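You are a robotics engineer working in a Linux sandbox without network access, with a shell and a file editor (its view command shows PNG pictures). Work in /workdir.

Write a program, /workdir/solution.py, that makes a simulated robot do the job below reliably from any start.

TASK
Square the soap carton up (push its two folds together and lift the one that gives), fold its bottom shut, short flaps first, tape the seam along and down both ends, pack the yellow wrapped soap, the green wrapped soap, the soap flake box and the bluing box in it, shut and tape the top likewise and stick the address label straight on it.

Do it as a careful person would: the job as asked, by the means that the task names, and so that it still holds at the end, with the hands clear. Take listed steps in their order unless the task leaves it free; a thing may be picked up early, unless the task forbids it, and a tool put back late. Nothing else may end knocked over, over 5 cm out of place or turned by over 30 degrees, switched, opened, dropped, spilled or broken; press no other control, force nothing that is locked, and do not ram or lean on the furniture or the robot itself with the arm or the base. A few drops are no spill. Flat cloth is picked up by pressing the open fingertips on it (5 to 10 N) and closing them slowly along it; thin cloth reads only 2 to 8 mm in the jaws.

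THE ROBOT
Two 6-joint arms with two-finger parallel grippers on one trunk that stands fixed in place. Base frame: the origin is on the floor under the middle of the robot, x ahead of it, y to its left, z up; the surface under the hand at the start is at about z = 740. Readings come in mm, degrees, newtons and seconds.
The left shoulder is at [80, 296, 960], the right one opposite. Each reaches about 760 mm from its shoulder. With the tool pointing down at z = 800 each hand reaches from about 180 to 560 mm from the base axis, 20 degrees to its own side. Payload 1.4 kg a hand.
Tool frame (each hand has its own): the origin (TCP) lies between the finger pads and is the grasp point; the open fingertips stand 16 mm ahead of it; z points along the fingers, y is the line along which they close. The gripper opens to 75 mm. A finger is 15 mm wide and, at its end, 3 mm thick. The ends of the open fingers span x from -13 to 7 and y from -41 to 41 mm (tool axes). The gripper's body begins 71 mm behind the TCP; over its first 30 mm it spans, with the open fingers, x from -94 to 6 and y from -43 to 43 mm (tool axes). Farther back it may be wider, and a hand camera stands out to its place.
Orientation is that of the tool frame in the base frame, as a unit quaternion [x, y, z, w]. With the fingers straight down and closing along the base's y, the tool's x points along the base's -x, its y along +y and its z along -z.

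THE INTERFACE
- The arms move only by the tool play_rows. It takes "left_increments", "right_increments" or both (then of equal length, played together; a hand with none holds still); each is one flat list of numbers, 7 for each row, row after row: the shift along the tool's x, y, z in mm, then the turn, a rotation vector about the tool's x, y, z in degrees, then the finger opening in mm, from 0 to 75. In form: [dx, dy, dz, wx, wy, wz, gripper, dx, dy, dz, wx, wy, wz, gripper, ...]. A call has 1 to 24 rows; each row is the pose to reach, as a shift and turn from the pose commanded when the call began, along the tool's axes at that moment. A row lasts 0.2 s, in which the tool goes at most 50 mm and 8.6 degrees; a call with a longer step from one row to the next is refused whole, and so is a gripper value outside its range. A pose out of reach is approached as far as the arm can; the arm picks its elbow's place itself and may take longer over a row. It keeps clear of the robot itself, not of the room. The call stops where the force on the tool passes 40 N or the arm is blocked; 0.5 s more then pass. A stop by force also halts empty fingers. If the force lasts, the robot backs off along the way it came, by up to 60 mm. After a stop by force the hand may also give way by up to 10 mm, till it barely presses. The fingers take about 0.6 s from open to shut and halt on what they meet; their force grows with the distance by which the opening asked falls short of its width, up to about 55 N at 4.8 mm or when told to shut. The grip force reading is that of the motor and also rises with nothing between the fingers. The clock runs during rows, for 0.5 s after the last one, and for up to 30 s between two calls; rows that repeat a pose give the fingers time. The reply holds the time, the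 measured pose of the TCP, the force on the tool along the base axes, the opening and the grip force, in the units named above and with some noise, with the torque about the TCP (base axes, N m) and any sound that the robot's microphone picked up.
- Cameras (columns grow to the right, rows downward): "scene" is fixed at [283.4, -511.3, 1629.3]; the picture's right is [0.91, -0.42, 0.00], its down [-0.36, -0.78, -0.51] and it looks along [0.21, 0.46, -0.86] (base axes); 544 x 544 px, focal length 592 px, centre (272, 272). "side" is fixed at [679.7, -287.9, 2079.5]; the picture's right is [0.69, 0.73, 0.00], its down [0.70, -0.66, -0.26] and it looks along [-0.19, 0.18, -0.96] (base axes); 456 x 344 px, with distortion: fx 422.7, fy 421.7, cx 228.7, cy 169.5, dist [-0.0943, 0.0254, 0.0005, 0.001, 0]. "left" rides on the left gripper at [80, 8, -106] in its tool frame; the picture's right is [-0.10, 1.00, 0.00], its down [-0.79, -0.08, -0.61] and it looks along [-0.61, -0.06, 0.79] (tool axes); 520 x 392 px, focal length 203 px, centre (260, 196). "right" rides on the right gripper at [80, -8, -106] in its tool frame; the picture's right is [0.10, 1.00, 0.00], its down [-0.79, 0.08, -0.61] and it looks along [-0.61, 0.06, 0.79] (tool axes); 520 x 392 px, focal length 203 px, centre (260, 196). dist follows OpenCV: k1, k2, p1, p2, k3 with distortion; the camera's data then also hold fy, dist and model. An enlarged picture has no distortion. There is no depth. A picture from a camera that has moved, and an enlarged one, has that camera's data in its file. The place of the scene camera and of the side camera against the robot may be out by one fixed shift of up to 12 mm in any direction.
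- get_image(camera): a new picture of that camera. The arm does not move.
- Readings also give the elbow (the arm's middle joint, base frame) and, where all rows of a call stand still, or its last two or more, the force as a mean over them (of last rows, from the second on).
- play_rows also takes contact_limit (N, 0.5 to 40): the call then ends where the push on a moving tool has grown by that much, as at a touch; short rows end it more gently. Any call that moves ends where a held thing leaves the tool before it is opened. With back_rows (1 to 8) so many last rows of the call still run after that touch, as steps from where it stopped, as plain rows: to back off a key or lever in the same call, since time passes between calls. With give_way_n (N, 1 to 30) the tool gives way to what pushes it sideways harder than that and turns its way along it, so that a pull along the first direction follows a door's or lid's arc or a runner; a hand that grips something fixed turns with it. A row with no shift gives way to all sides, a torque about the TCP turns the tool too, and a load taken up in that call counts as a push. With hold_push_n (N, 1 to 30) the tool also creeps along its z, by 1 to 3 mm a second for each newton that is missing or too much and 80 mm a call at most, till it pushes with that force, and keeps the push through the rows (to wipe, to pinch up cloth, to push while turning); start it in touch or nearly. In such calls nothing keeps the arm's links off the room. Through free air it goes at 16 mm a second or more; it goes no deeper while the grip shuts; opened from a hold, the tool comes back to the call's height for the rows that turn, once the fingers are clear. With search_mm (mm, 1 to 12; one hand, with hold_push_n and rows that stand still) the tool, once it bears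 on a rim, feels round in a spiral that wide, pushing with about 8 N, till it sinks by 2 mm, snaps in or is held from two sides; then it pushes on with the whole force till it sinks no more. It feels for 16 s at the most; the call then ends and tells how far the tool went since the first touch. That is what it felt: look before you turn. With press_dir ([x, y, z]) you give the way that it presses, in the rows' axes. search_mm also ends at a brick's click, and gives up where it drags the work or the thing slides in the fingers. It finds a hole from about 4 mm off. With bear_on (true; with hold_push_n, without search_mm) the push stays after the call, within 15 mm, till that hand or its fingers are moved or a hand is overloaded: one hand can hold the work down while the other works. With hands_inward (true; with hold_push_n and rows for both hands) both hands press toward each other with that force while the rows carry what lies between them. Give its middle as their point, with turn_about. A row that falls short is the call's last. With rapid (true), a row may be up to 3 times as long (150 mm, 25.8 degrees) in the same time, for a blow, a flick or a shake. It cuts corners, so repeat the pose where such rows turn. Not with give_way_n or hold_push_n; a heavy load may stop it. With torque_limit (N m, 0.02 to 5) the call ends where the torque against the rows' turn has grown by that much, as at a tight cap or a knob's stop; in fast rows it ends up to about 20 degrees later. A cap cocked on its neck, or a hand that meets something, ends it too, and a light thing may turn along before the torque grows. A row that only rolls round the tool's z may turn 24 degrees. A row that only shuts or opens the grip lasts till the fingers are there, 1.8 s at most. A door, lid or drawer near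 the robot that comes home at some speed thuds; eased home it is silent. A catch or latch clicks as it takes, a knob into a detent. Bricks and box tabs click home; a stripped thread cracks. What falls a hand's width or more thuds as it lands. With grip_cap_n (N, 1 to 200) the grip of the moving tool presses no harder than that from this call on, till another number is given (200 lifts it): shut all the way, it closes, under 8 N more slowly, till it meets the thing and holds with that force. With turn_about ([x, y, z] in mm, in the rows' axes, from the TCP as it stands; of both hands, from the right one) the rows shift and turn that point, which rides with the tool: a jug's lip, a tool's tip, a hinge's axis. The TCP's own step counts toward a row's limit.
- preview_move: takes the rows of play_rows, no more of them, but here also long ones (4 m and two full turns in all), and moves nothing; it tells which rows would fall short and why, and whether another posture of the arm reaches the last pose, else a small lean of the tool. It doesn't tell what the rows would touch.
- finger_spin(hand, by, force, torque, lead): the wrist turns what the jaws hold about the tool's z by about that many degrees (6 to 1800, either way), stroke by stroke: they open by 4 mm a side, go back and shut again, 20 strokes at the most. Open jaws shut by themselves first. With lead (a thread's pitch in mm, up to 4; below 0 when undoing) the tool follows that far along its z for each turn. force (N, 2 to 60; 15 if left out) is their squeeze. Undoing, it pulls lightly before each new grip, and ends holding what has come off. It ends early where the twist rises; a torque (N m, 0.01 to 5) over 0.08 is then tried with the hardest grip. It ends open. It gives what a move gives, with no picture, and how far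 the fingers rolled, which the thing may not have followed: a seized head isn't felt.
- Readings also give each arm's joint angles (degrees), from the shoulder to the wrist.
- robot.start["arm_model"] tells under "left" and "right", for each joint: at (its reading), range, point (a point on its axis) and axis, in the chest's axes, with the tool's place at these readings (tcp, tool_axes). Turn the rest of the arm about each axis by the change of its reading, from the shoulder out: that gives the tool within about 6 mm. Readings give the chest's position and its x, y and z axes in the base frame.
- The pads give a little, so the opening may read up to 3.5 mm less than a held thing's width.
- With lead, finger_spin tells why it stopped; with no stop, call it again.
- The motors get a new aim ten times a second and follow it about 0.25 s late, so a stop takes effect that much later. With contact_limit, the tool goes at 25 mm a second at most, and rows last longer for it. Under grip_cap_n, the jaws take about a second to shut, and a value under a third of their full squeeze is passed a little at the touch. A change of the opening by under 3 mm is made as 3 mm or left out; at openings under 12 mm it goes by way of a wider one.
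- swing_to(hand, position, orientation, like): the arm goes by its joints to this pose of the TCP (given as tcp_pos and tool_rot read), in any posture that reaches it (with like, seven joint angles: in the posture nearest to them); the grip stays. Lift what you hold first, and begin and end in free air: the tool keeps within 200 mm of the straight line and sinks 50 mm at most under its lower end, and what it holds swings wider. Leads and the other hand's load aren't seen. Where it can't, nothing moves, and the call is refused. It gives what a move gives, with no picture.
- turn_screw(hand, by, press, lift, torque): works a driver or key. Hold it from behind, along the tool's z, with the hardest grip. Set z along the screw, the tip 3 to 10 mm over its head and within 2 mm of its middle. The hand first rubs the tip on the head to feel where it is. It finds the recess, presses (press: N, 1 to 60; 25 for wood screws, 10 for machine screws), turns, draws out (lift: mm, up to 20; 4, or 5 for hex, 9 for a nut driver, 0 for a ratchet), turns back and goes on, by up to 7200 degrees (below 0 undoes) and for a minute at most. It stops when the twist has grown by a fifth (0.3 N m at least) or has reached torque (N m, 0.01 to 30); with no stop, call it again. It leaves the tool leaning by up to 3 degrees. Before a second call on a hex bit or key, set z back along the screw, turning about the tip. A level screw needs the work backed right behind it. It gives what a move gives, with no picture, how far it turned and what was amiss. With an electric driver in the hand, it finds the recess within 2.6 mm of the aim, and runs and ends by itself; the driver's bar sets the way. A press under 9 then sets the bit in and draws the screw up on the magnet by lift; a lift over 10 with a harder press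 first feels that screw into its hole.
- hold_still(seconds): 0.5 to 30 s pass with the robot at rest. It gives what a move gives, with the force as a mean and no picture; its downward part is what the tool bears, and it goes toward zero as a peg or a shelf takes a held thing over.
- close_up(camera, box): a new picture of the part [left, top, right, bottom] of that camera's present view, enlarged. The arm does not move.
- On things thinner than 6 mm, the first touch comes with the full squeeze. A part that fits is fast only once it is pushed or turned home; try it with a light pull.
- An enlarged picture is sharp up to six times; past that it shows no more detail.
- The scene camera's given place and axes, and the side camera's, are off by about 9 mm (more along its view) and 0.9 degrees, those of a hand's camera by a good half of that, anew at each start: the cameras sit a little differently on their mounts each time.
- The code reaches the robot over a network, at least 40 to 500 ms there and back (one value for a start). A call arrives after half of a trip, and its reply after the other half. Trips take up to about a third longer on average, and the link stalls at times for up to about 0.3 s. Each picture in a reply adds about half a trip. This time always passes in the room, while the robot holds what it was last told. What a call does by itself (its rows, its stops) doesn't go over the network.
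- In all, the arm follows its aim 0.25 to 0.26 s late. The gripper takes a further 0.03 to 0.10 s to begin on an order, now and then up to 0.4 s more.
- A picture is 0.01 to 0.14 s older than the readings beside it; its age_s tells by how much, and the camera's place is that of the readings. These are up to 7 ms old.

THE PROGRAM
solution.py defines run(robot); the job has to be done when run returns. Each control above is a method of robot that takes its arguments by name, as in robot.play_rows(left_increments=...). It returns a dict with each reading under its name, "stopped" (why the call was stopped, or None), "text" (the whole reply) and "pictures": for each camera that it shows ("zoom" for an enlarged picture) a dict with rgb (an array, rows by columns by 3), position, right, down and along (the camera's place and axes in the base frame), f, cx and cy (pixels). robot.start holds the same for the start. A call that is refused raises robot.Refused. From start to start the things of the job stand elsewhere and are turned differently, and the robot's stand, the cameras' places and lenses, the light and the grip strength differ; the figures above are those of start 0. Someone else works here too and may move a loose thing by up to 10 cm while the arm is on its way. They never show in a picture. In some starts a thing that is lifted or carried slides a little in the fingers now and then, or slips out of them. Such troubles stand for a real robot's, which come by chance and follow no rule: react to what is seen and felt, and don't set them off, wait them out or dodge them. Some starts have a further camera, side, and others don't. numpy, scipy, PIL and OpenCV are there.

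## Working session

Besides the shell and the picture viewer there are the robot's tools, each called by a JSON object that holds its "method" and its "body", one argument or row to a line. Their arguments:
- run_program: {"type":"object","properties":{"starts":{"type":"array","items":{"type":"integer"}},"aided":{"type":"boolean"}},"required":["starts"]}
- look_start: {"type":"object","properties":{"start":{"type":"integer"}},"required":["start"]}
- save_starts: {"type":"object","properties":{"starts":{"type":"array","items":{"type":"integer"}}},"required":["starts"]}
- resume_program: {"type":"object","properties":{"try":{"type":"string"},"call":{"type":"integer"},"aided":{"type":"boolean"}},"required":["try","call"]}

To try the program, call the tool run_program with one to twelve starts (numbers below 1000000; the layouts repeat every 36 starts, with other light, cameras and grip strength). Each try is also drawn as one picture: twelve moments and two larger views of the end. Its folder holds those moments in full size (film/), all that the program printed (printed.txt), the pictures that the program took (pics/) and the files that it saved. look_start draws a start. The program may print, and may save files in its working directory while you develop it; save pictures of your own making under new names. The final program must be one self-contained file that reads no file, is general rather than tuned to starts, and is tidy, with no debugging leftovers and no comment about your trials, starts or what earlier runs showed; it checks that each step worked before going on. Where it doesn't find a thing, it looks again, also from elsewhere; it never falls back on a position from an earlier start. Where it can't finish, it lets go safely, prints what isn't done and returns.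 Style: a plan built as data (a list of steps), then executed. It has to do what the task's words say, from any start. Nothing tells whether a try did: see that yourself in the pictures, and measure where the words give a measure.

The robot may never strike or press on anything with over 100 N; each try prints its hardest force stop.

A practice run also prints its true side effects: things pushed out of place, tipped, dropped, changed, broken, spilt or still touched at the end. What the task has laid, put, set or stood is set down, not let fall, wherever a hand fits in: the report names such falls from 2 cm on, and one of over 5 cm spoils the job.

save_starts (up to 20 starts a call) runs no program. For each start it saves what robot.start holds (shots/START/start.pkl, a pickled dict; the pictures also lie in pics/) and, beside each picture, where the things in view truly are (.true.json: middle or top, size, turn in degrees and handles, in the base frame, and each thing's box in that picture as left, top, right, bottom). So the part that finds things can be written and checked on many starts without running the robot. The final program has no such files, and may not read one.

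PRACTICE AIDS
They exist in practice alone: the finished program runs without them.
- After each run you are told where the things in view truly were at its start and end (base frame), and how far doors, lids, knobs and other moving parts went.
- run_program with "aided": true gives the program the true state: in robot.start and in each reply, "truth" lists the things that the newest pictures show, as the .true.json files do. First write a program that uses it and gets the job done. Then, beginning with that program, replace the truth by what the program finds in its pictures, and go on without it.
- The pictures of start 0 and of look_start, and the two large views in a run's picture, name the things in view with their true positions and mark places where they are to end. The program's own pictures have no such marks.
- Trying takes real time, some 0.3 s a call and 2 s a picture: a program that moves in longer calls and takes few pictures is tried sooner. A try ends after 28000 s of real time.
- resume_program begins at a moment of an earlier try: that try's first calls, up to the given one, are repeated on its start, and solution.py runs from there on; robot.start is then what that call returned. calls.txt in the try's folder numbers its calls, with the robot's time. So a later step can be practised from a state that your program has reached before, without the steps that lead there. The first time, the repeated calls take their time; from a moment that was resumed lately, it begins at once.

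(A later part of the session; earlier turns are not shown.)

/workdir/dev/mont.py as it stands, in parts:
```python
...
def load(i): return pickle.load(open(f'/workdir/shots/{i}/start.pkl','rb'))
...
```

View /workdir/dev/m0.png

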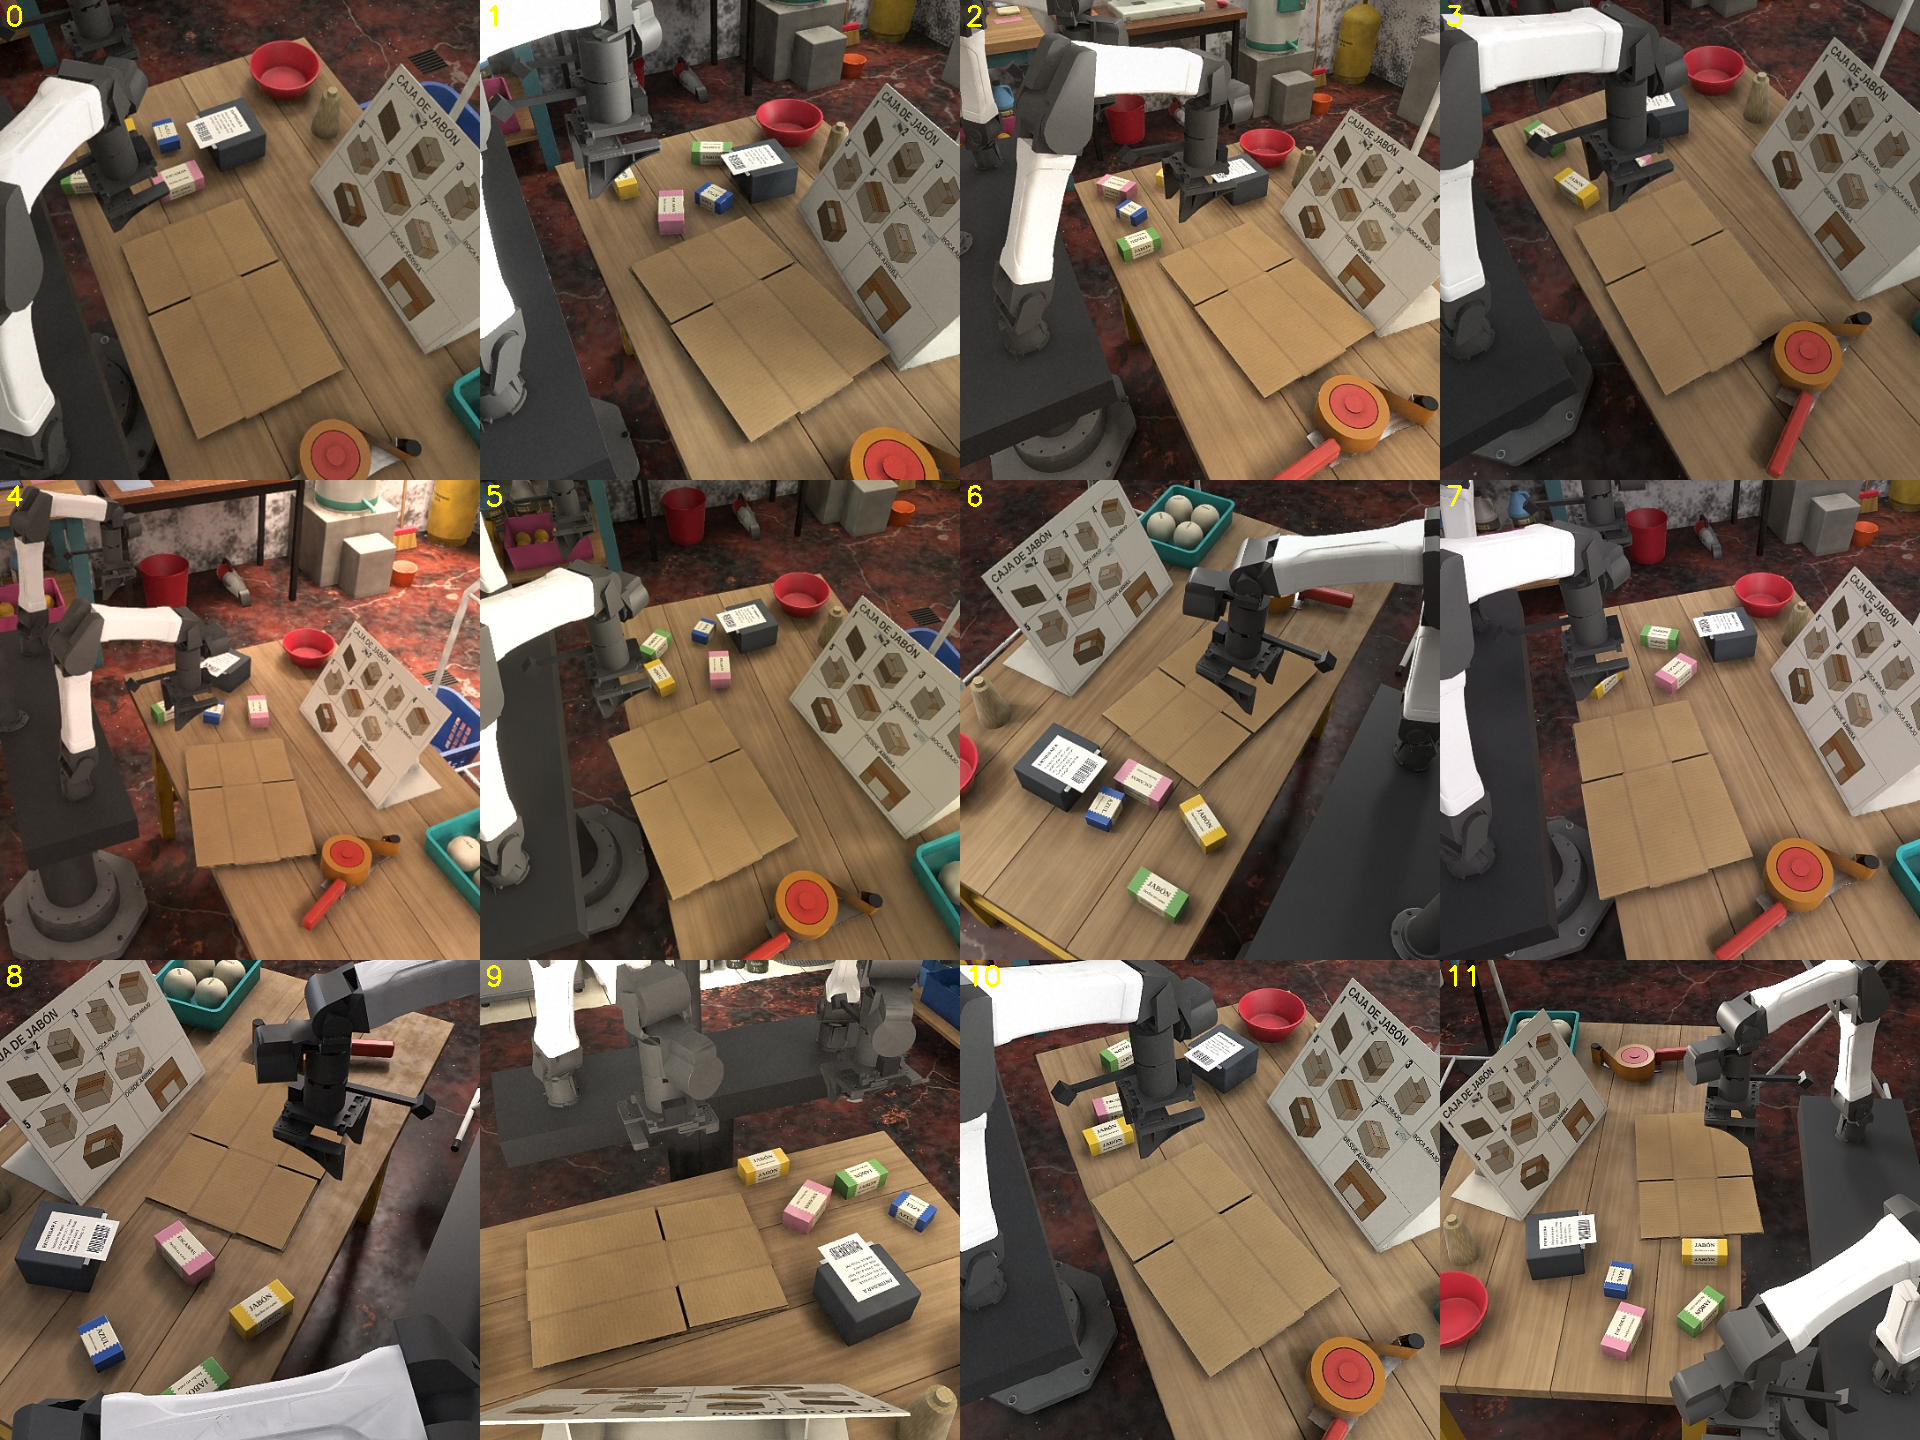

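```bash
cd /workdir; cat > dev/truth.py <<'E'
import json,glob
def truth(i):
    out=[];seen=set()
    for f in sorted(glob.glob(f'/workdir/shots/{i}/pics/*.true.json')):
        for t in json.load(open(f))['things']:
            k=(t['name'],tuple(t.get('centre',t.get('top',[]))))
            if k in seen: continue
            seen.add(k); out.append(t)
    return out
if __name__=='__main__':
    names=set()
    for i in range(36):
        T=truth(i)
        s=f'{i:2d} '
        for t in T: names.add(t['name'])
        for n in ['soap carton','tape gun','label feeder','address label']:
            for t in T:
                if t['name']==n: s+=f"| {n[:6]} {t['centre']} {t['yaw']} {t['size'] if n!='label feeder' else ''}"
        print(s.replace('.0',''))
    print(names)
    for t in truth(3): 
        t.pop('box',0); print(t)
E
python3 dev/truth.py
cat > solution.py <<'E'
import numpy as np, cv2
def run(robot):
    def z(cam,box,name):
        r=robot.close_up(camera=cam,box=box)
        print(list(r['pictures']), r['pictures']['zoom']['rgb'].shape, r['text'])
    z('scene',[0,0,250,250],'a')
    z('scene',[20,60,130,170],'a')
    z('scene',[70,30,180,140],'a')
    z('scene',[120,0,230,110],'a')
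    z('scene',[50,130,160,240],'a')
    z('scene',[120,80,230,190],'a')
    z('scene',[50,270,190,410],'a')
E
```

```text
 0 | soap c [400, -65, 742] -90 [240, 101, 4]| label  [571, 195, 777] -90 | addres [545, 195, 815] -90 [76, 114, 0]
 1 | soap c [448, -150, 742] -84 [240, 101, 4]| label  [655, 71, 777] -95 | addres [630, 73, 815] -95 [76, 114, 0]
 2 | addres [633, 57, 815] -89 [76, 114, 0]
 3 | soap c [426, -214, 742] -92 [240, 101, 4]| addres [589, 108, 815] -104 [76, 114, 0]
 4 | soap c [467, -282, 742] -104 [240, 101, 4]| addres [560, 103, 815] -59 [76, 114, 0]
 5 | soap c [398, -97, 742] -80 [240, 101, 4]| addres [655, 236, 815] -86 [76, 114, 0]
 6 | soap c [493, -252, 742] -102 [240, 101, 4]| label  [621, -5, 777] -90 | addres [595, -5, 815] -90 [76, 114, 0]
 7 | soap c [367, -94, 742] -91 [240, 101, 4]| addres [635, 187, 815] -94 [76, 114, 0]
 8 | soap c [520, -156, 742] -88 [240, 101, 4]| addres [665, 124, 815] -72 [76, 114, 0]
 9 | soap c [456, -147, 742] -94 [240, 101, 4]| addres [605, 70, 815] -85 [76, 114, 0]
10 | addres [616, 109, 815] -69 [76, 114, 0]
11 | soap c [400, -192, 742] -83 [240, 101, 4]| addres [663, -14, 815] -78 [76, 114, 0]
12 | soap c [498, -208, 742] -104 [240, 101, 4]| addres [594, 69, 815] -105 [76, 114, 0]
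13 | soap c [451, -162, 742] -96 [240, 101, 4]| addres [702, 75, 815] -68 [76, 114, 0]
14 | soap c [516, -165, 742] -93 [240, 101, 4]| addres [695, 95, 815] -90 [76, 114, 0]
15 | soap c [542, -156, 742] -90 [240, 101, 4]| addres [595, 145, 815] -90 [76, 114, 0]
16 | soap c [436, -172, 742] -69 [240, 101, 4]| label  [622, 57, 777] -91 | addres [596, 58, 815] -91 [76, 114, 0]
17 | soap c [439, -228, 742] -90 [240, 101, 4]| addres [616, -19, 815] -107 [76, 114, 0]
18 | label  [679, 80, 777] -96 | addres [653, 83, 815] -96 [76, 114, 0]
19 | label  [706, -56, 777] -110 | addres [681, -48, 815] -110 [76, 114, 0]
20 | label  [671, 95, 777] -90 | addres [645, 95, 815] -90 [76, 114, 0]
21 | soap c [541, -117, 742] -95 [240, 101, 4]| label  [603, 162, 777] -98 | addres [577, 165, 815] -98 [76, 114, 0]
22 | addres [666, 145, 815] -91 [76, 114, 0]
23 | addres [664, -23, 815] -90 [76, 114, 0]
24 | soap c [429, -124, 742] -71 [240, 101, 4]| addres [667, 89, 815] -65 [76, 114, 0]
25 | soap c [473, -199, 742] -78 [240, 101, 4]| addres [700, 101, 815] -97 [76, 114, 0]
26 | soap c [495, -249, 742] -81 [240, 101, 4]| label  [601, 111, 777] -80 | addres [576, 106, 815] -80 [76, 114, 0]
27 | soap c [450, -165, 742] -90 [240, 101, 4]| addres [595, 95, 815] -90 [76, 114, 0]
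28 | soap c [385, -211, 742] -108 [240, 101, 4]| addres [588, 57, 815] -109 [76, 114, 0]
29 | addres [566, 1, 815] -73 [76, 114, 0]
30 | soap c [474, -255, 742] -78 [240, 101, 4]| label  [590, -47, 777] -87 | addres [564, -49, 815] -87 [76, 114, 0]
31 | soap c [483, -200, 742] -97 [240, 101, 4]| label  [656, 60, 777] -83 | addres [630, 57, 815] -83 [76, 114, 0]
32 | soap c [374, -242, 742] -82 [240, 101, 4]| label  [651, 32, 777] -100 | addres [626, 37, 815] -100 [76, 114, 0]
33 | addres [504, 123, 815] -73 [76, 114, 0]
34 | soap c [537, -190, 742] -100 [240, 101, 4]| addres [657, 82, 815] -109 [76, 114, 0]
35 | soap c [433, -142, 742] -95 [240, 101, 4]| addres [677, 132, 815] -85 [76, 114, 0]
{'soap carton back bottom flap', 'soap carton left wall', 'soap carton left bottom flap', 'soap carton', 'soap carton front bottom flap', 'soap carton right top flap', 'soap carton back wall', 'soap carton right bottom flap', 'soap carton inside', 'soap carton left top flap', 'soap carton front top flap', 'wrapped soap', 'address label', 'soap carton right wall', 'soap carton back top flap', 'bluing box', 'soap flake box', 'label feeder'}
{'name': 'soap carton', 'centre': [426.0, -214.0, 742.0], 'size': [240.0, 101.0, 4.0], 'yaw': -92.0, 'tilt': 0, 'foot_top_z': [740.0, 743.0]}
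{'name': 'wrapped soap', 'centre': [344.0, -10.0, 759.0], 'size': [95.0, 44.0, 38.0], 'yaw': -73.0, 'tilt': 0, 'foot_top_z': [740.0, 778.0]}
{'name': 'soap carton inside', 'top': [381.0, -213.0, 828.0], 'size': [228.0, 158.0], 'yaw': -92.0}
{'name': 'wrapped soap', 'centre': [346.0, 176.0, 759.0], 'size': [95.0, 44.0, 38.0], 'yaw': -72.0, 'tilt': 0, 'foot_top_z': [740.0, 778.0]}
{'name': 'soap flake box', 'centre': [468.0, -20.0, 759.0], 'size': [100.0, 52.0, 38.0], 'yaw': 24.0, 'tilt': 0, 'foot_top_z': [740.0, 778.0]}
{'name': 'bluing box', 'centre': [458.0, 89.0, 756.0], 'size': [70.0, 46.0, 32.0], 'yaw': 156.0, 'tilt': 0, 'foot_top_z': [740.0, 772.0]}
{'name': 'address label', 'centre': [589.0, 108.0, 815.0], 'size': [76.0, 114.0, 0.0], 'yaw': -104.0, 'tilt': 0, 'foot_top_z': [814.0, 816.0]}
{'name': 'soap carton left bottom flap', 'centre': [337.0, -176.0, 749.0], 'handles': [[301.0, -202.0, 750.0]], 'moves': 'turns', 'axis': [-0.03, -1.0, 0.03], 'pivot': [380.0, -178.0, 749.0], 'now': 0.0, 'shut_open': [90.0, 0.0]}
{'name': 'soap carton front bottom flap', 'centre': [332.0, -211.0, 742.0], 'handles': [[299.0, -171.0, 742.0]], 'moves': 'turns', 'axis': [0.03, 1.0, 0.0], 'pivot': [375.0, -213.0, 742.0], 'now': 0.0, 'shut_open': [90.0, 0.0]}
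{'name': 'soap carton left wall', 'centre': [427.0, -179.0, 749.0], 'moves': 'turns', 'axis': [-1.0, 0.03, 0.0], 'pivot': [424.0, -264.0, 750.0], 'now': 2.0, 'shut_open': [90.0, 0.0]}
{'name': 'soap carton back bottom flap', 'centre': [327.0, -381.0, 752.0], 'handles': [[291.0, -419.0, 752.0]], 'moves': 'turns', 'axis': [-0.03, -1.0, 0.0], 'pivot': [370.0, -382.0, 752.0], 'now': 0.0, 'shut_open': [90.0, 0.0]}
{'name': 'soap carton back wall', 'centre': [420.0, -384.0, 752.0], 'moves': 'turns', 'axis': [-1.0, 0.03, 0.0], 'pivot': [416.0, -504.0, 750.0], 'now': 178.0, 'shut_open': [90.0, 0.0]}
{'name': 'soap carton left top flap', 'centre': [517.0, -182.0, 749.0], 'handles': [[552.0, -183.0, 749.0]], 'moves': 'turns', 'axis': [0.03, 1.0, -0.03], 'pivot': [474.0, -181.0, 749.0], 'now': 0.0, 'shut_open': [90.0, 0.0]}
{'name': 'soap carton front top flap', 'centre': [520.0, -217.0, 742.0], 'handles': [[554.0, -219.0, 742.0]], 'moves': 'turns', 'axis': [-0.03, -1.0, 0.0], 'pivot': [476.0, -216.0, 742.0], 'now': 0.0, 'shut_open': [90.0, 0.0]}
{'name': 'soap carton right bottom flap', 'centre': [329.0, -416.0, 745.0], 'handles': [[295.0, -388.0, 744.0]], 'moves': 'turns', 'axis': [0.03, 1.0, -0.03], 'pivot': [372.0, -418.0, 745.0], 'now': -0.0, 'shut_open': [90.0, 0.0]}
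{'name': 'soap carton right wall', 'centre': [419.0, -419.0, 745.0], 'moves': 'turns', 'axis': [-1.0, 0.03, 0.0], 'pivot': [422.0, -334.0, 743.0], 'now': 2.0, 'shut_open': [90.0, 0.0]}
```

{"method": "run_program", "body": {
  "starts": [6],
  "aided": true
}}

```text
start 6: the program ran to its end; ended at 1 s after 7 calls; force stops 0; side effects: none; picture: runs/003_start6/film.png
truly, at the start (base frame, mm): soap carton middle [493.0, -252.0, 742.0], turned -102.0 degrees; wrapped soap middle [338.0, -44.0, 759.0], turned 151.0 degrees; soap carton inside top [449.0, -243.0, 828.0], turned -102.0 degrees; wrapped soap middle [338.0, 106.0, 759.0], turned 179.0 degrees; soap flake box middle [475.0, -60.0, 759.0], turned 0.0 degrees; bluing box middle [508.0, 17.0, 756.0], turned 97.0 degrees; address label middle [595.0, -5.0, 815.0], turned -90.0 degrees; soap carton left bottom flap middle [412.0, -199.0, 749.0], turned to 0.0 degrees (shut 90.0, open 0.0); soap carton front bottom flap middle [401.0, -233.0, 742.0], turned to 0.0 degrees (shut 90.0, open 0.0); soap carton left wall middle [500.0, -217.0, 749.0], turned to 2.0 degrees (shut 90.0, open 0.0); soap carton back bottom flap middle [367.0, -399.0, 752.0], turned to 0.0 degrees (shut 90.0, open 0.0); soap carton back wall middle [459.0, -418.0, 752.0], turned to 178.0 degrees (shut 90.0, open 0.0); soap carton left top flap middle [588.0, -235.0, 749.0], turned to 0.0 degrees (shut 90.0, open 0.0); soap carton front top flap middle [585.0, -270.0, 742.0], turned to 0.0 degrees (shut 90.0, open 0.0); soap carton back top flap middle [551.0, -437.0, 752.0], turned to 0.0 degrees (shut 90.0, open 0.0); label feeder middle [621.0, -5.0, 777.0], turned -90.0 degrees
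truly, at the end (base frame, mm): soap carton middle [493.0, -252.0, 742.0], turned -102.0 degrees; wrapped soap middle [338.0, -44.0, 759.0], turned 151.0 degrees; soap carton inside top [449.0, -243.0, 828.0], turned -102.0 degrees; wrapped soap middle [338.0, 106.0, 759.0], turned 179.0 degrees; soap flake box middle [475.0, -60.0, 759.0], turned 0.0 degrees; bluing box middle [508.0, 17.0, 756.0], turned 97.0 degrees; address label middle [595.0, -5.0, 815.0], turned -90.0 degrees; soap carton left bottom flap middle [412.0, -199.0, 749.0], turned to 0.0 degrees (shut 90.0, open 0.0); soap carton front bottom flap middle [401.0, -233.0, 742.0], turned to 0.0 degrees (shut 90.0, open 0.0); soap carton left wall middle [500.0, -217.0, 749.0], turned to 2.0 degrees (shut 90.0, open 0.0); soap carton back bottom flap middle [367.0, -399.0, 752.0], turned to 0.0 degrees (shut 90.0, open 0.0); soap carton back wall middle [459.0, -418.0, 752.0], turned to 178.0 degrees (shut 90.0, open 0.0); soap carton left top flap middle [588.0, -235.0, 749.0], turned to 0.0 degrees (shut 90.0, open 0.0); soap carton front top flap middle [585.0, -270.0, 742.0], turned to 0.0 degrees (shut 90.0, open 0.0); soap carton back top flap middle [551.0, -437.0, 752.0], turned to 0.0 degrees (shut 90.0, open 0.0); label feeder middle [621.0, -5.0, 777.0], turned -90.0 degrees
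truly, parts that move: soap carton left bottom flap turns from 90 (shut) to 0 (open) degrees: 0 at the start, 0 to 0 on the way, 0 at the end; soap carton front bottom flap turns from 90 (shut) to 0 (open) degrees: 0 at the start, 0 to 0 on the way, 0 at the end; soap carton left wall turns from 90 (shut) to 0 (open) degrees: 2 at the start, 2 to 2 on the way, 2 at the end; soap carton back bottom flap turns from 90 (shut) to 0 (open) degrees: 0 at the start, 0 to 0 on the way, 0 at the end; soap carton back wall turns from 90 (shut) to 0 (open) degrees: 178 at the start, 178 to 178 on the way, 178 at the end; soap carton left top flap turns from 90 (shut) to 0 (open) degrees: 0 at the start, 0 to 0 on the way, 0 at the end; soap carton front top flap turns from 90 (shut) to 0 (open) degrees: 0 at the start, 0 to 0 on the way, 0 at the end; soap carton back top flap turns from 90 (shut) to 0 (open) degrees: 0 at the start, 0 to 0 on the way, 0 at the end
['zoom'] (544, 544, 3) 2.18 times; it has an f, cx and cy of its own
['zoom'] (544, 544, 3) 4.95 times; it has an f, cx and cy of its own
['zoom'] (544, 544, 3) 4.95 times; it has an f, cx and cy of its own
['zoom'] (544, 544, 3) 4.95 times; it has an f, cx and cy of its own
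['zoom'] (544, 544, 3) 4.95 times; it has an f, cx and cy of its own
['zoom'] (544, 544, 3) 4.95 times; it has an f, cx and cy of its own
['zoom'] (544, 544, 3) 3.89 times; it has an f, cx and cy of its own
```

```bash
cd /workdir; ls runs/003_start6 runs/003_start6/*; cat runs/003_start6/calls.txt; python3 -c "
import cv2,glob,numpy as np
f=sorted(glob.glob('runs/003_start6/pics/*zoom*.png'))
ims=[cv2.imread(x) for x in f]
cv2.imwrite('dev/t.png',np.vstack([np.hstack(ims[:3]),np.hstack(ims[3:6])]))
"
```

```text
runs/003_start6/calls.txt
runs/003_start6/film.png
runs/003_start6/printed.txt
runs/003_start6/solution.py

runs/003_start6:
calls.txt
film
film.png
pics
printed.txt
solution.py

runs/003_start6/film:
00_0s.png
01_0s.png
02_0s.png
03_0s.png
04_0s.png
05_0s.png
06_1s.png
07_1s.png
08_1s.png
09_1s.png
10_1s.png
11_1s.png

runs/003_start6/pics:
000_left.json
000_left.png
000_right.json
000_right.png
000_scene.json
000_scene.png
000_side.json
000_side.png
001_zoom.json
001_zoom.png
002_zoom.json
002_zoom.png
003_zoom.json
003_zoom.png
004_zoom.json
004_zoom.png
005_zoom.json
005_zoom.png
006_zoom.json
006_zoom.png
007_zoom.json
007_zoom.png
1 0.1 s close_up
2 0.2 s close_up
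3 0.4 s close_up
4 0.5 s close_up
5 0.6 s close_up
6 0.8 s close_up
7 0.9 s close_up
```

View /workdir/dev/t.png

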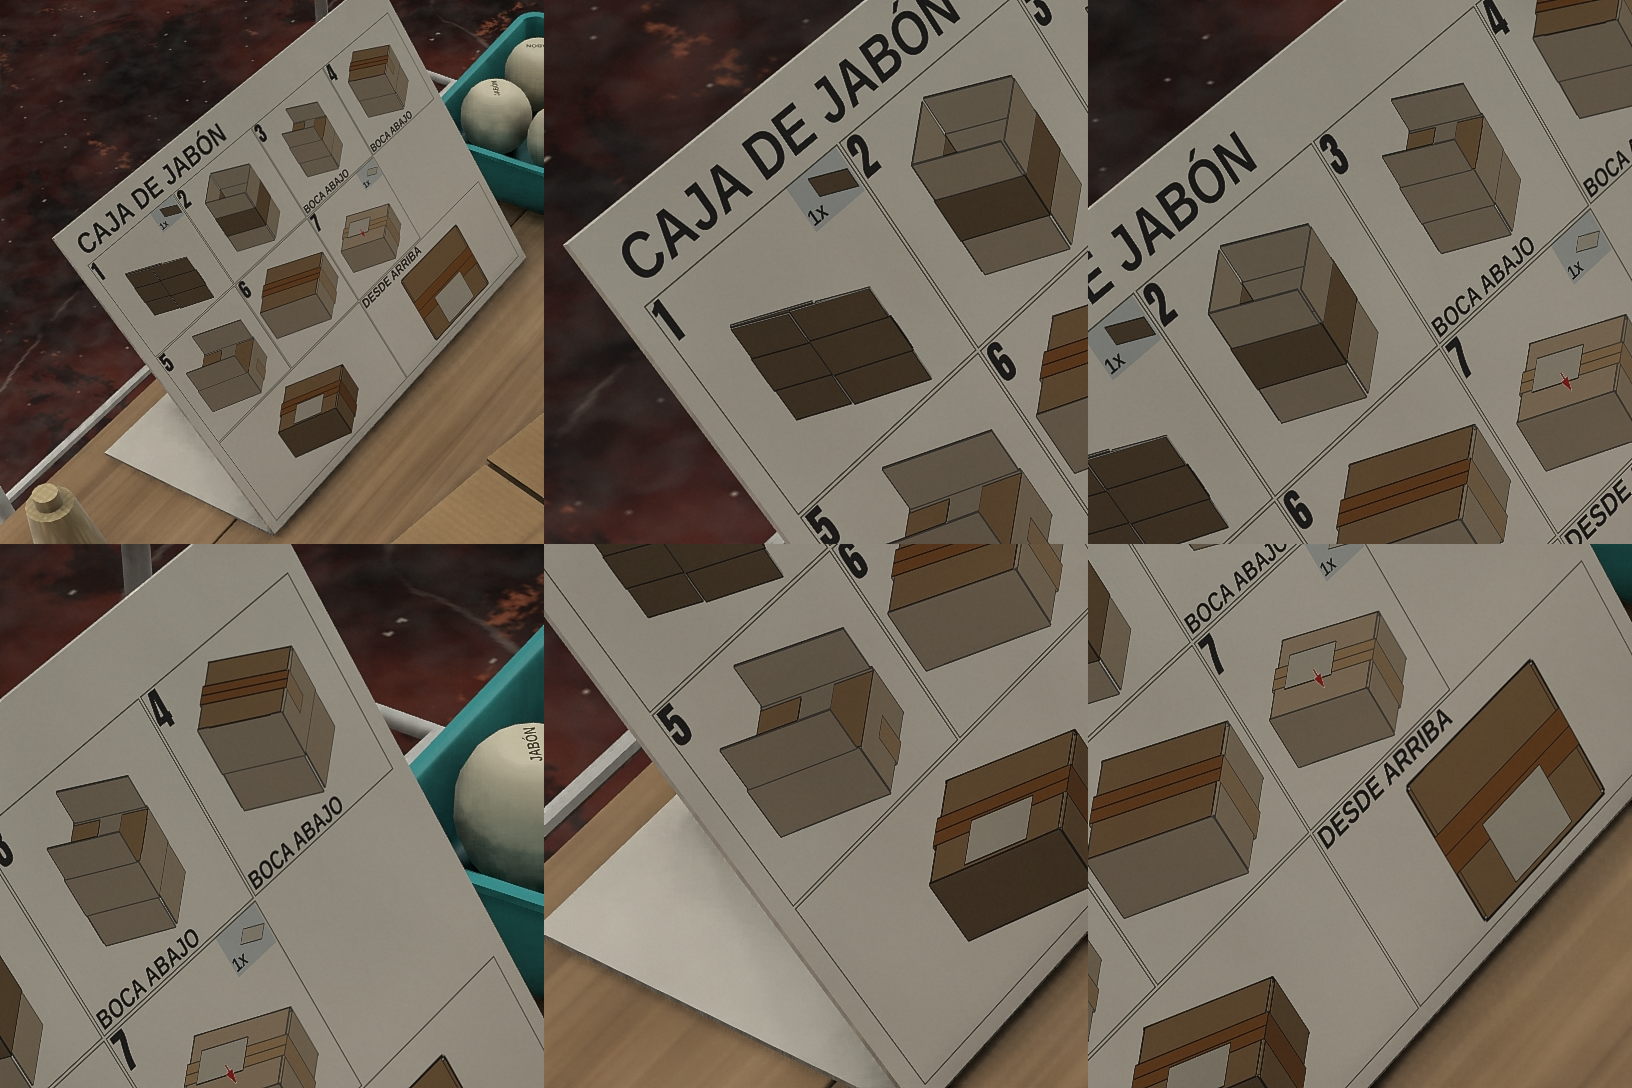

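View /workdir/runs/003_start6/film.png

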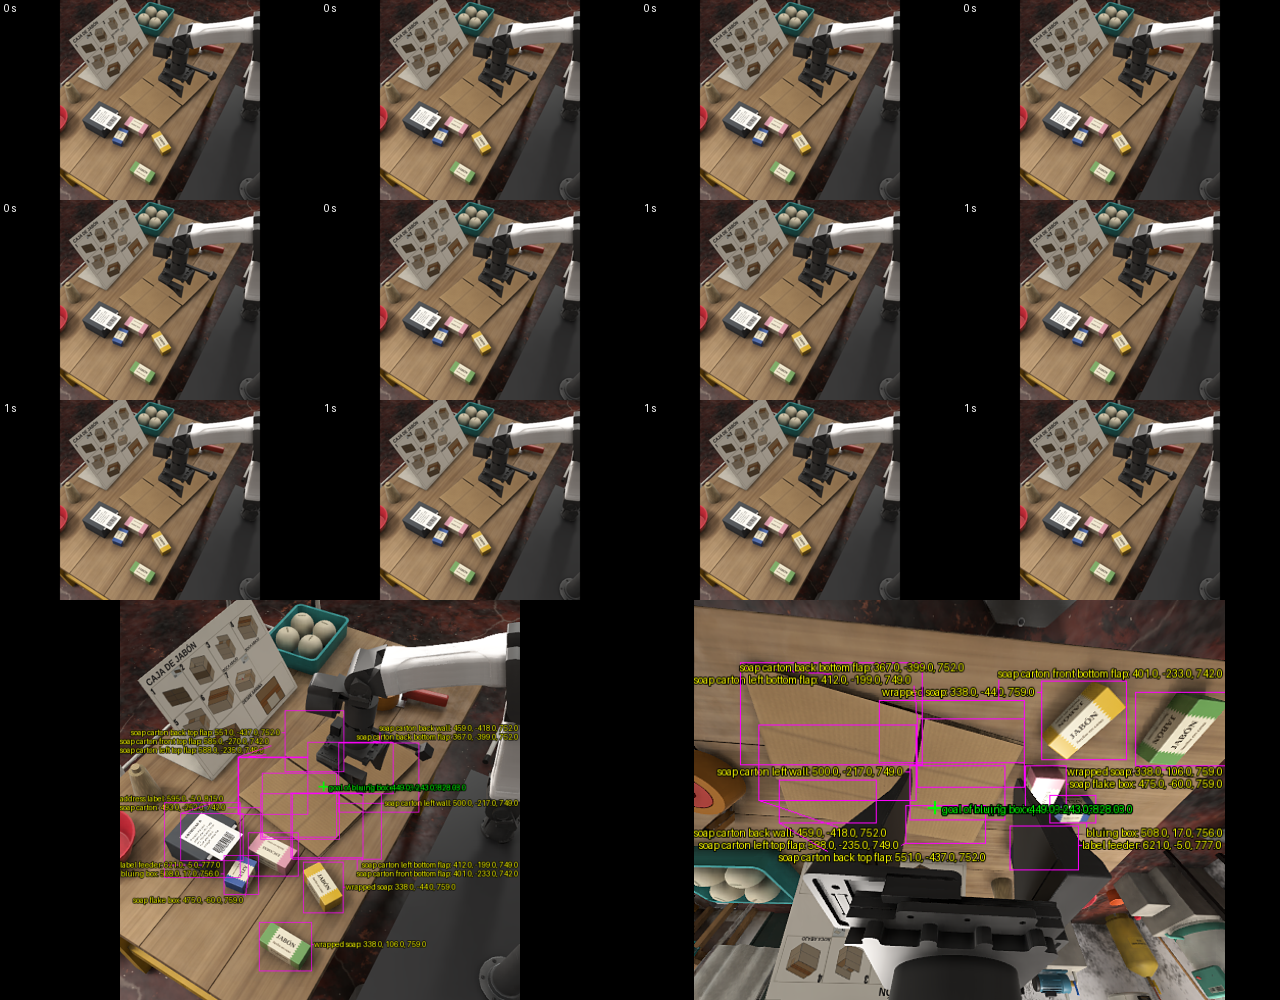

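```bash
cd /workdir; cat > solution.py <<'E'
import numpy as np, cv2
def run(robot):
    def z(cam,box,name):
        r=robot.close_up(camera=cam,box=box)
    p=robot.start['pictures']['scene']
    z('scene',[350,340,544,544],'a')
    z('scene',[380,350,470,440],'a')
    z('scene',[440,340,530,430],'a')
    z('scene',[350,420,460,530],'a')
    z('scene',[210,90,310,190],'a')
    z('scene',[180,380,280,480],'a')
E
```

```text
(no output)
```

{"method": "run_program", "body": {
  "starts": [3]
}}

```text
start 3: the program ran to its end; ended at 4 s after 6 calls; force stops 0; side effects: none; picture: runs/004_start3/film.png
truly, at the start (base frame, mm): soap carton middle [426.0, -214.0, 742.0], turned -92.0 degrees; wrapped soap middle [344.0, -10.0, 759.0], turned -73.0 degrees; soap carton inside top [381.0, -213.0, 828.0], turned -92.0 degrees; wrapped soap middle [346.0, 176.0, 759.0], turned -72.0 degrees; soap flake box middle [468.0, -20.0, 759.0], turned 24.0 degrees; bluing box middle [458.0, 89.0, 756.0], turned 156.0 degrees; address label middle [589.0, 108.0, 815.0], turned -104.0 degrees; soap carton left bottom flap middle [337.0, -176.0, 749.0], turned to 0.0 degrees (shut 90.0, open 0.0); soap carton front bottom flap middle [332.0, -211.0, 742.0], turned to 0.0 degrees (shut 90.0, open 0.0); soap carton left wall middle [427.0, -179.0, 749.0], turned to 2.0 degrees (shut 90.0, open 0.0); soap carton back bottom flap middle [327.0, -381.0, 752.0], turned to 0.0 degrees (shut 90.0, open 0.0); soap carton back wall middle [420.0, -384.0, 752.0], turned to 178.0 degrees (shut 90.0, open 0.0); soap carton left top flap middle [517.0, -182.0, 749.0], turned to 0.0 degrees (shut 90.0, open 0.0); soap carton front top flap middle [520.0, -217.0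, 742.0], turned to 0.0 degrees (shut 90.0, open 0.0); soap carton right bottom flap middle [329.0, -416.0, 745.0], turned to -0.0 degrees (shut 90.0, open 0.0); soap carton right wall middle [419.0, -419.0, 745.0], turned to 2.0 degrees (shut 90.0, open 0.0)
truly, at the end (base frame, mm): soap carton middle [426.0, -214.0, 742.0], turned -92.0 degrees; wrapped soap middle [344.0, -10.0, 759.0], turned -73.0 degrees; soap carton inside top [381.0, -213.0, 828.0], turned -92.0 degrees; wrapped soap middle [346.0, 176.0, 759.0], turned -72.0 degrees; soap flake box middle [468.0, -20.0, 759.0], turned 24.0 degrees; bluing box middle [458.0, 89.0, 756.0], turned 156.0 degrees; address label middle [589.0, 108.0, 815.0], turned -104.0 degrees; soap carton left bottom flap middle [337.0, -176.0, 749.0], turned to 0.0 degrees (shut 90.0, open 0.0); soap carton front bottom flap middle [332.0, -211.0, 742.0], turned to 0.0 degrees (shut 90.0, open 0.0); soap carton left wall middle [427.0, -179.0, 749.0], turned to 2.0 degrees (shut 90.0, open 0.0); soap carton back bottom flap middle [327.0, -381.0, 752.0], turned to 0.0 degrees (shut 90.0, open 0.0); soap carton back wall middle [420.0, -384.0, 752.0], turned to 178.0 degrees (shut 90.0, open 0.0); soap carton left top flap middle [517.0, -182.0, 749.0], turned to 0.0 degrees (shut 90.0, open 0.0); soap carton front top flap middle [520.0, -217.0, 742.0], turned to 0.0 degrees (shut 90.0, open 0.0); soap carton right bottom flap middle [329.0, -416.0, 745.0], turned to -0.0 degrees (shut 90.0, open 0.0); soap carton right wall middle [419.0, -419.0, 745.0], turned to 2.0 degrees (shut 90.0, open 0.0)
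truly, parts that move: soap carton left bottom flap turns from 90 (shut) to 0 (open) degrees: 0 at the start, 0 to 0 on the way, 0 at the end; soap carton front bottom flap turns from 90 (shut) to 0 (open) degrees: 0 at the start, 0 to 0 on the way, 0 at the end; soap carton left wall turns from 90 (shut) to 0 (open) degrees: 2 at the start, 2 to 2 on the way, 2 at the end; soap carton back bottom flap turns from 90 (shut) to 0 (open) degrees: 0 at the start, 0 to 0 on the way, 0 at the end; soap carton back wall turns from 90 (shut) to 0 (open) degrees: 178 at the start, 178 to 178 on the way, 178 at the end; soap carton left top flap turns from 90 (shut) to 0 (open) degrees: 0 at the start, 0 to 0 on the way, 0 at the end; soap carton front top flap turns from 90 (shut) to 0 (open) degrees: 0 at the start, 0 to 0 on the way, 0 at the end; soap carton right bottom flap turns from 90 (shut) to 0 (open) degrees: -0 at the start, -0 to -0 on the way, -0 at the end
```

```bash
cd /workdir; cat > dev/tile.py <<'E'
import cv2,glob,numpy as np,sys
def tile(files,cols=3,size=544,out='/workdir/dev/t.png'):
    ims=[]
    for x in files:
        im=cv2.imread(x) if isinstance(x,str) else x
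        h,w=im.shape[:2]; s=size/max(h,w)
        im=cv2.resize(im,None,fx=s,fy=s,interpolation=cv2.INTER_AREA if s<1 else cv2.INTER_CUBIC)
        if isinstance(x,str): cv2.putText(im,x.split('/')[-1][:-4],(3,16),0,0.5,(0,255,255),1)
        ims.append(im)
    H=max(i.shape[0] for i in ims); W=max(i.shape[1] for i in ims)
    ims=[np.pad(i,((0,H-i.shape[0]),(0,W-i.shape[1]),(0,0))) for i in ims]
    while len(ims)%cols: ims.append(np.zeros_like(ims[0]))
    cv2.imwrite(out,np.vstack([np.hstack(ims[r:r+cols]) for r in range(0,len(ims),cols)]))
if __name__=='__main__':
    cols=int(sys.argv[1]); size=int(sys.argv[2]); tile(sys.argv[3:],cols,size)
E
python3 dev/tile.py 3 544 runs/004_start3/pics/*zoom.png
```

```text
(no output)
```

View /workdir/dev/t.png

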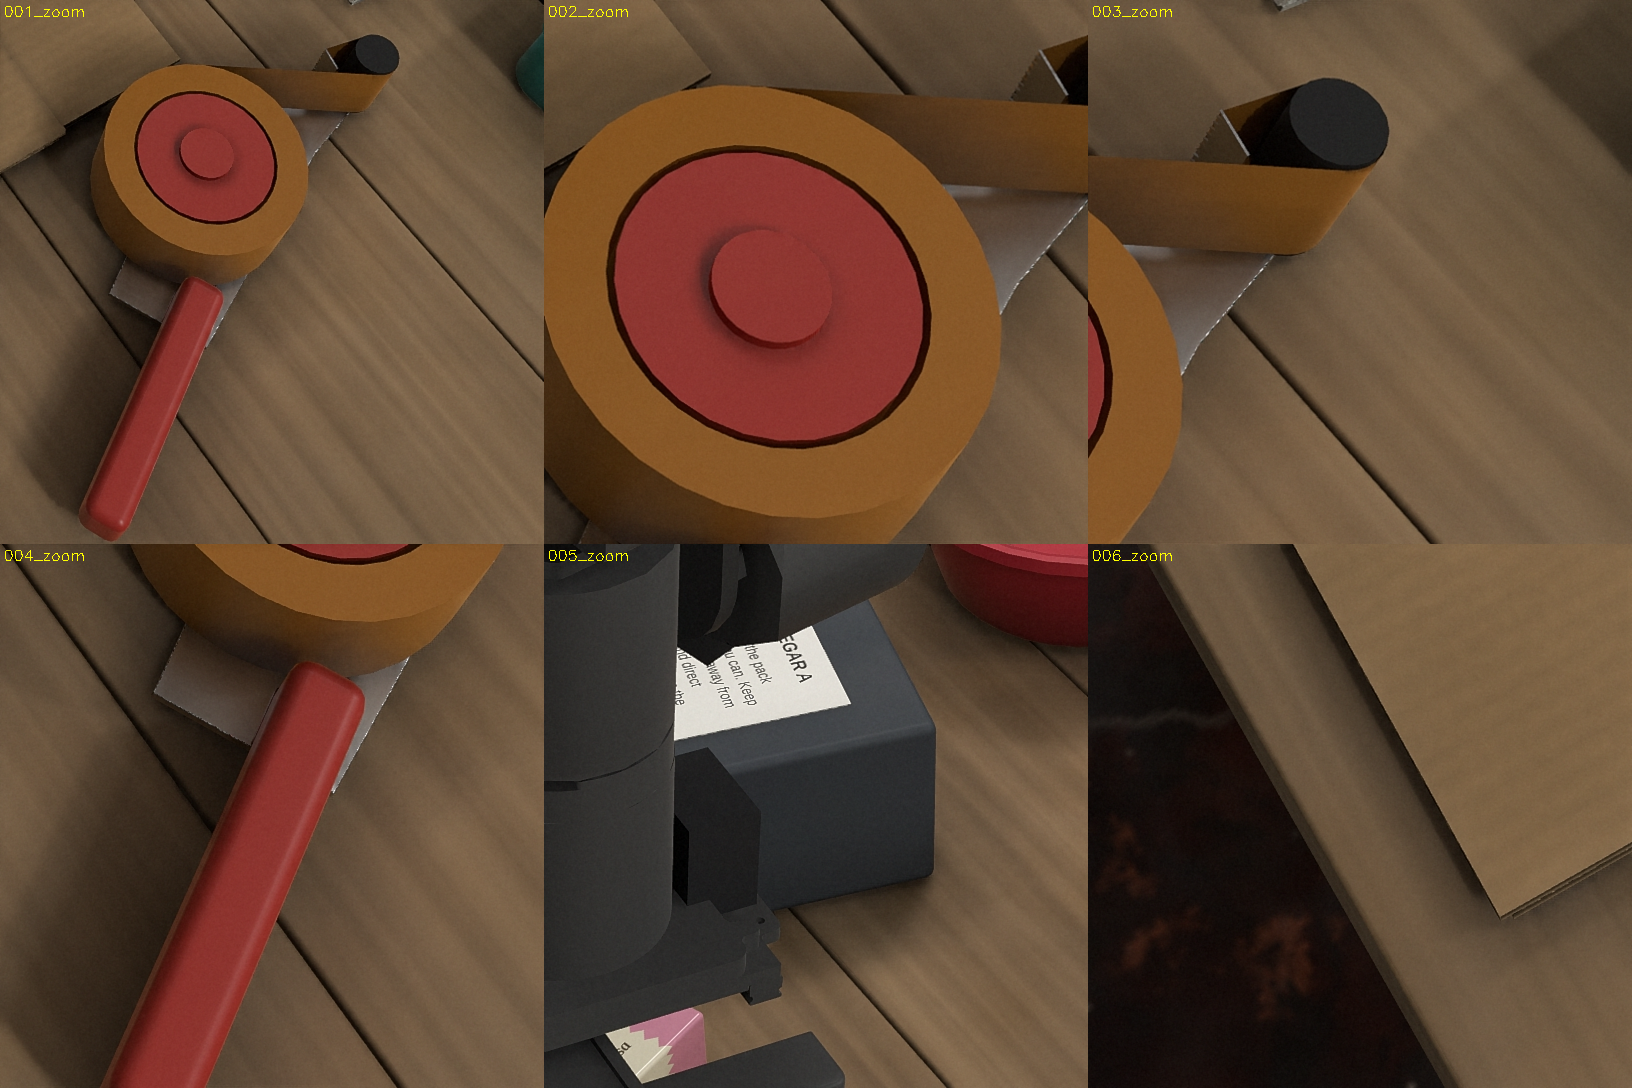

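```bash
cd /workdir; python3 -c "
import numpy,scipy,cv2,PIL
print(numpy.__version__,scipy.__version__,cv2.__version__,PIL.__version__, hasattr(cv2,'SIFT_create'))
import importlib
for m in ['matplotlib','mujoco','numba','sklearn','skimage','torch']:
    print(m, importlib.util.find_spec(m) is not None)
"; which gcc g++ cc
cat > dev/lib0.py <<'E'
import numpy as np, cv2, pickle, time
from scipy.spatial.transform import Rotation as Rot
A=np.array
def rv(v): return Rot.from_rotvec(np.radians(v)).as_matrix()
def logr(R): return np.degrees(Rot.from_matrix(R).as_rotvec())
def Rz(a): return rv([0,0,a])
def Ry(a): return rv([0,a,0])
def Rx(a): return rv([a,0,0])
DOWN=A([[-1.,0,0],[0,1,0],[0,0,-1]])
class Bot:
    def __init__(s,robot):
        s.r=robot; s.last=robot.start; s.log=[]
        s.cmd={h:s.meas(h) for h in('left','right')}
        s.grip={h:float(min(75,s.last[h+'_opening'])) for h in('left','right')}
    def meas(s,h): return A(s.last[h+'_tcp_pos'],float),Rot.from_quat(s.last[h+'_tool_rot']).as_matrix()
    def move(s,speed=40,rot=8,hold=0,**kw):
        goals={h:kw.pop(h) for h in('left','right') if h in kw}
        n=1
        for h,g in goals.items():
            p,R=s.cmd[h]
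            n=max(n,int(np.ceil(np.linalg.norm(A(g[0])-p)/speed)),int(np.ceil(np.linalg.norm(logr(R.T@g[1]))/rot)))
        paths={}
        for h,g in goals.items():
            p,R=s.cmd[h]; w=logr(R.T@g[1]); gr=g[2] if len(g)>2 else s.grip[h]
            paths[h]=[(p+(A(g[0])-p)*min(1,i/n),R@rv(w*min(1,i/n)),gr) for i in range(1,n+1+hold)]
        return s.play(paths,**kw)
    def play(s,paths,**kw):
        n=len(next(iter(paths.values())))
        for k in range(0,n,24):
            args={}
            for h,P in paths.items():
                p,R=s.cmd[h]; rows=[]
                for (q,Q,g) in P[k:k+24]: rows+=list(R.T@(q-p))+list(logr(R.T@Q))+[g]
                args[h+'_increments']=[float(x) for x in rows]
            r=s.r.play_rows(**args,**kw); s.last=r
            for h,P in paths.items():
                e=P[k:k+24][-1]; s.cmd[h]=(e[0],e[1]); s.grip[h]=e[2]
            if r['stopped']:
                print('STOPPED',r['stopped'])
                for h in paths: s.cmd[h]=s.meas(h)
                return r
        return r
    def show(s,tag=''):
        for h in('left','right'):
            p,R=s.meas(h); c,C=s.cmd[h]
            print(tag,h[0],'t',s.last['time_s'],'p',p.round(1),'err',(p-c).round(1),logr(R@C.T).round(1),'F',s.last[h+'_ft_force'],'q',s.last[h+'_joint angles'] if h+'_joint angles' in s.last else '', 'op',s.last[h+'_opening'])
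E
cat > dev/e1.py <<'E'
def run(robot):
    b=Bot(robot)
    t=time.time()
    r=b.move(left=([330,200,900],DOWN),right=([330,-200,900],DOWN))
    print(time.time()-t, r.keys(), r['text'], r.get('pictures',{}).keys())
    b.show()
    t=time.time();r=robot.get_image(camera='scene'); print(time.time()-t,r.keys(), r['text'])
    t=time.time();r=robot.get_image(camera='left'); print(time.time()-t,r.keys(), r['text'], {k:v for k,v in r['pictures']['left'].items() if k!='rgb'})
    t=time.time();r=robot.hold_still(seconds=10); print(time.time()-t,r.keys(), r['text'])
    b.last=r;b.show()
    for p in ([450,-200,900],[450,-200,850],[330,-200,850],[330,-300,850],[330,-100,950],[330,-200,900]):
        t=time.time();b.move(right=(p,DOWN)); b.show(); print(time.time()-t)
    print(robot.preview_move(right_increments=[-400,0,0,0,0,0,75]))
    print([x for x in dir(robot) if not x.startswith('_')])
E
cat dev/lib0.py dev/e1.py > solution.py
```

```text
2.3.5 1.16.1 4.12.0 12.3.0 True
matplotlib False
mujoco True
numba False
sklearn False
skimage False
torch False
which: no gcc in (/usr/local/sbin:/usr/local/bin:/usr/sbin:/usr/bin:/sbin:/bin)
which: no g++ in (/usr/local/sbin:/usr/local/bin:/usr/sbin:/usr/bin:/sbin:/bin)
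which: no cc in (/usr/local/sbin:/usr/local/bin:/usr/sbin:/usr/bin:/sbin:/bin)
```

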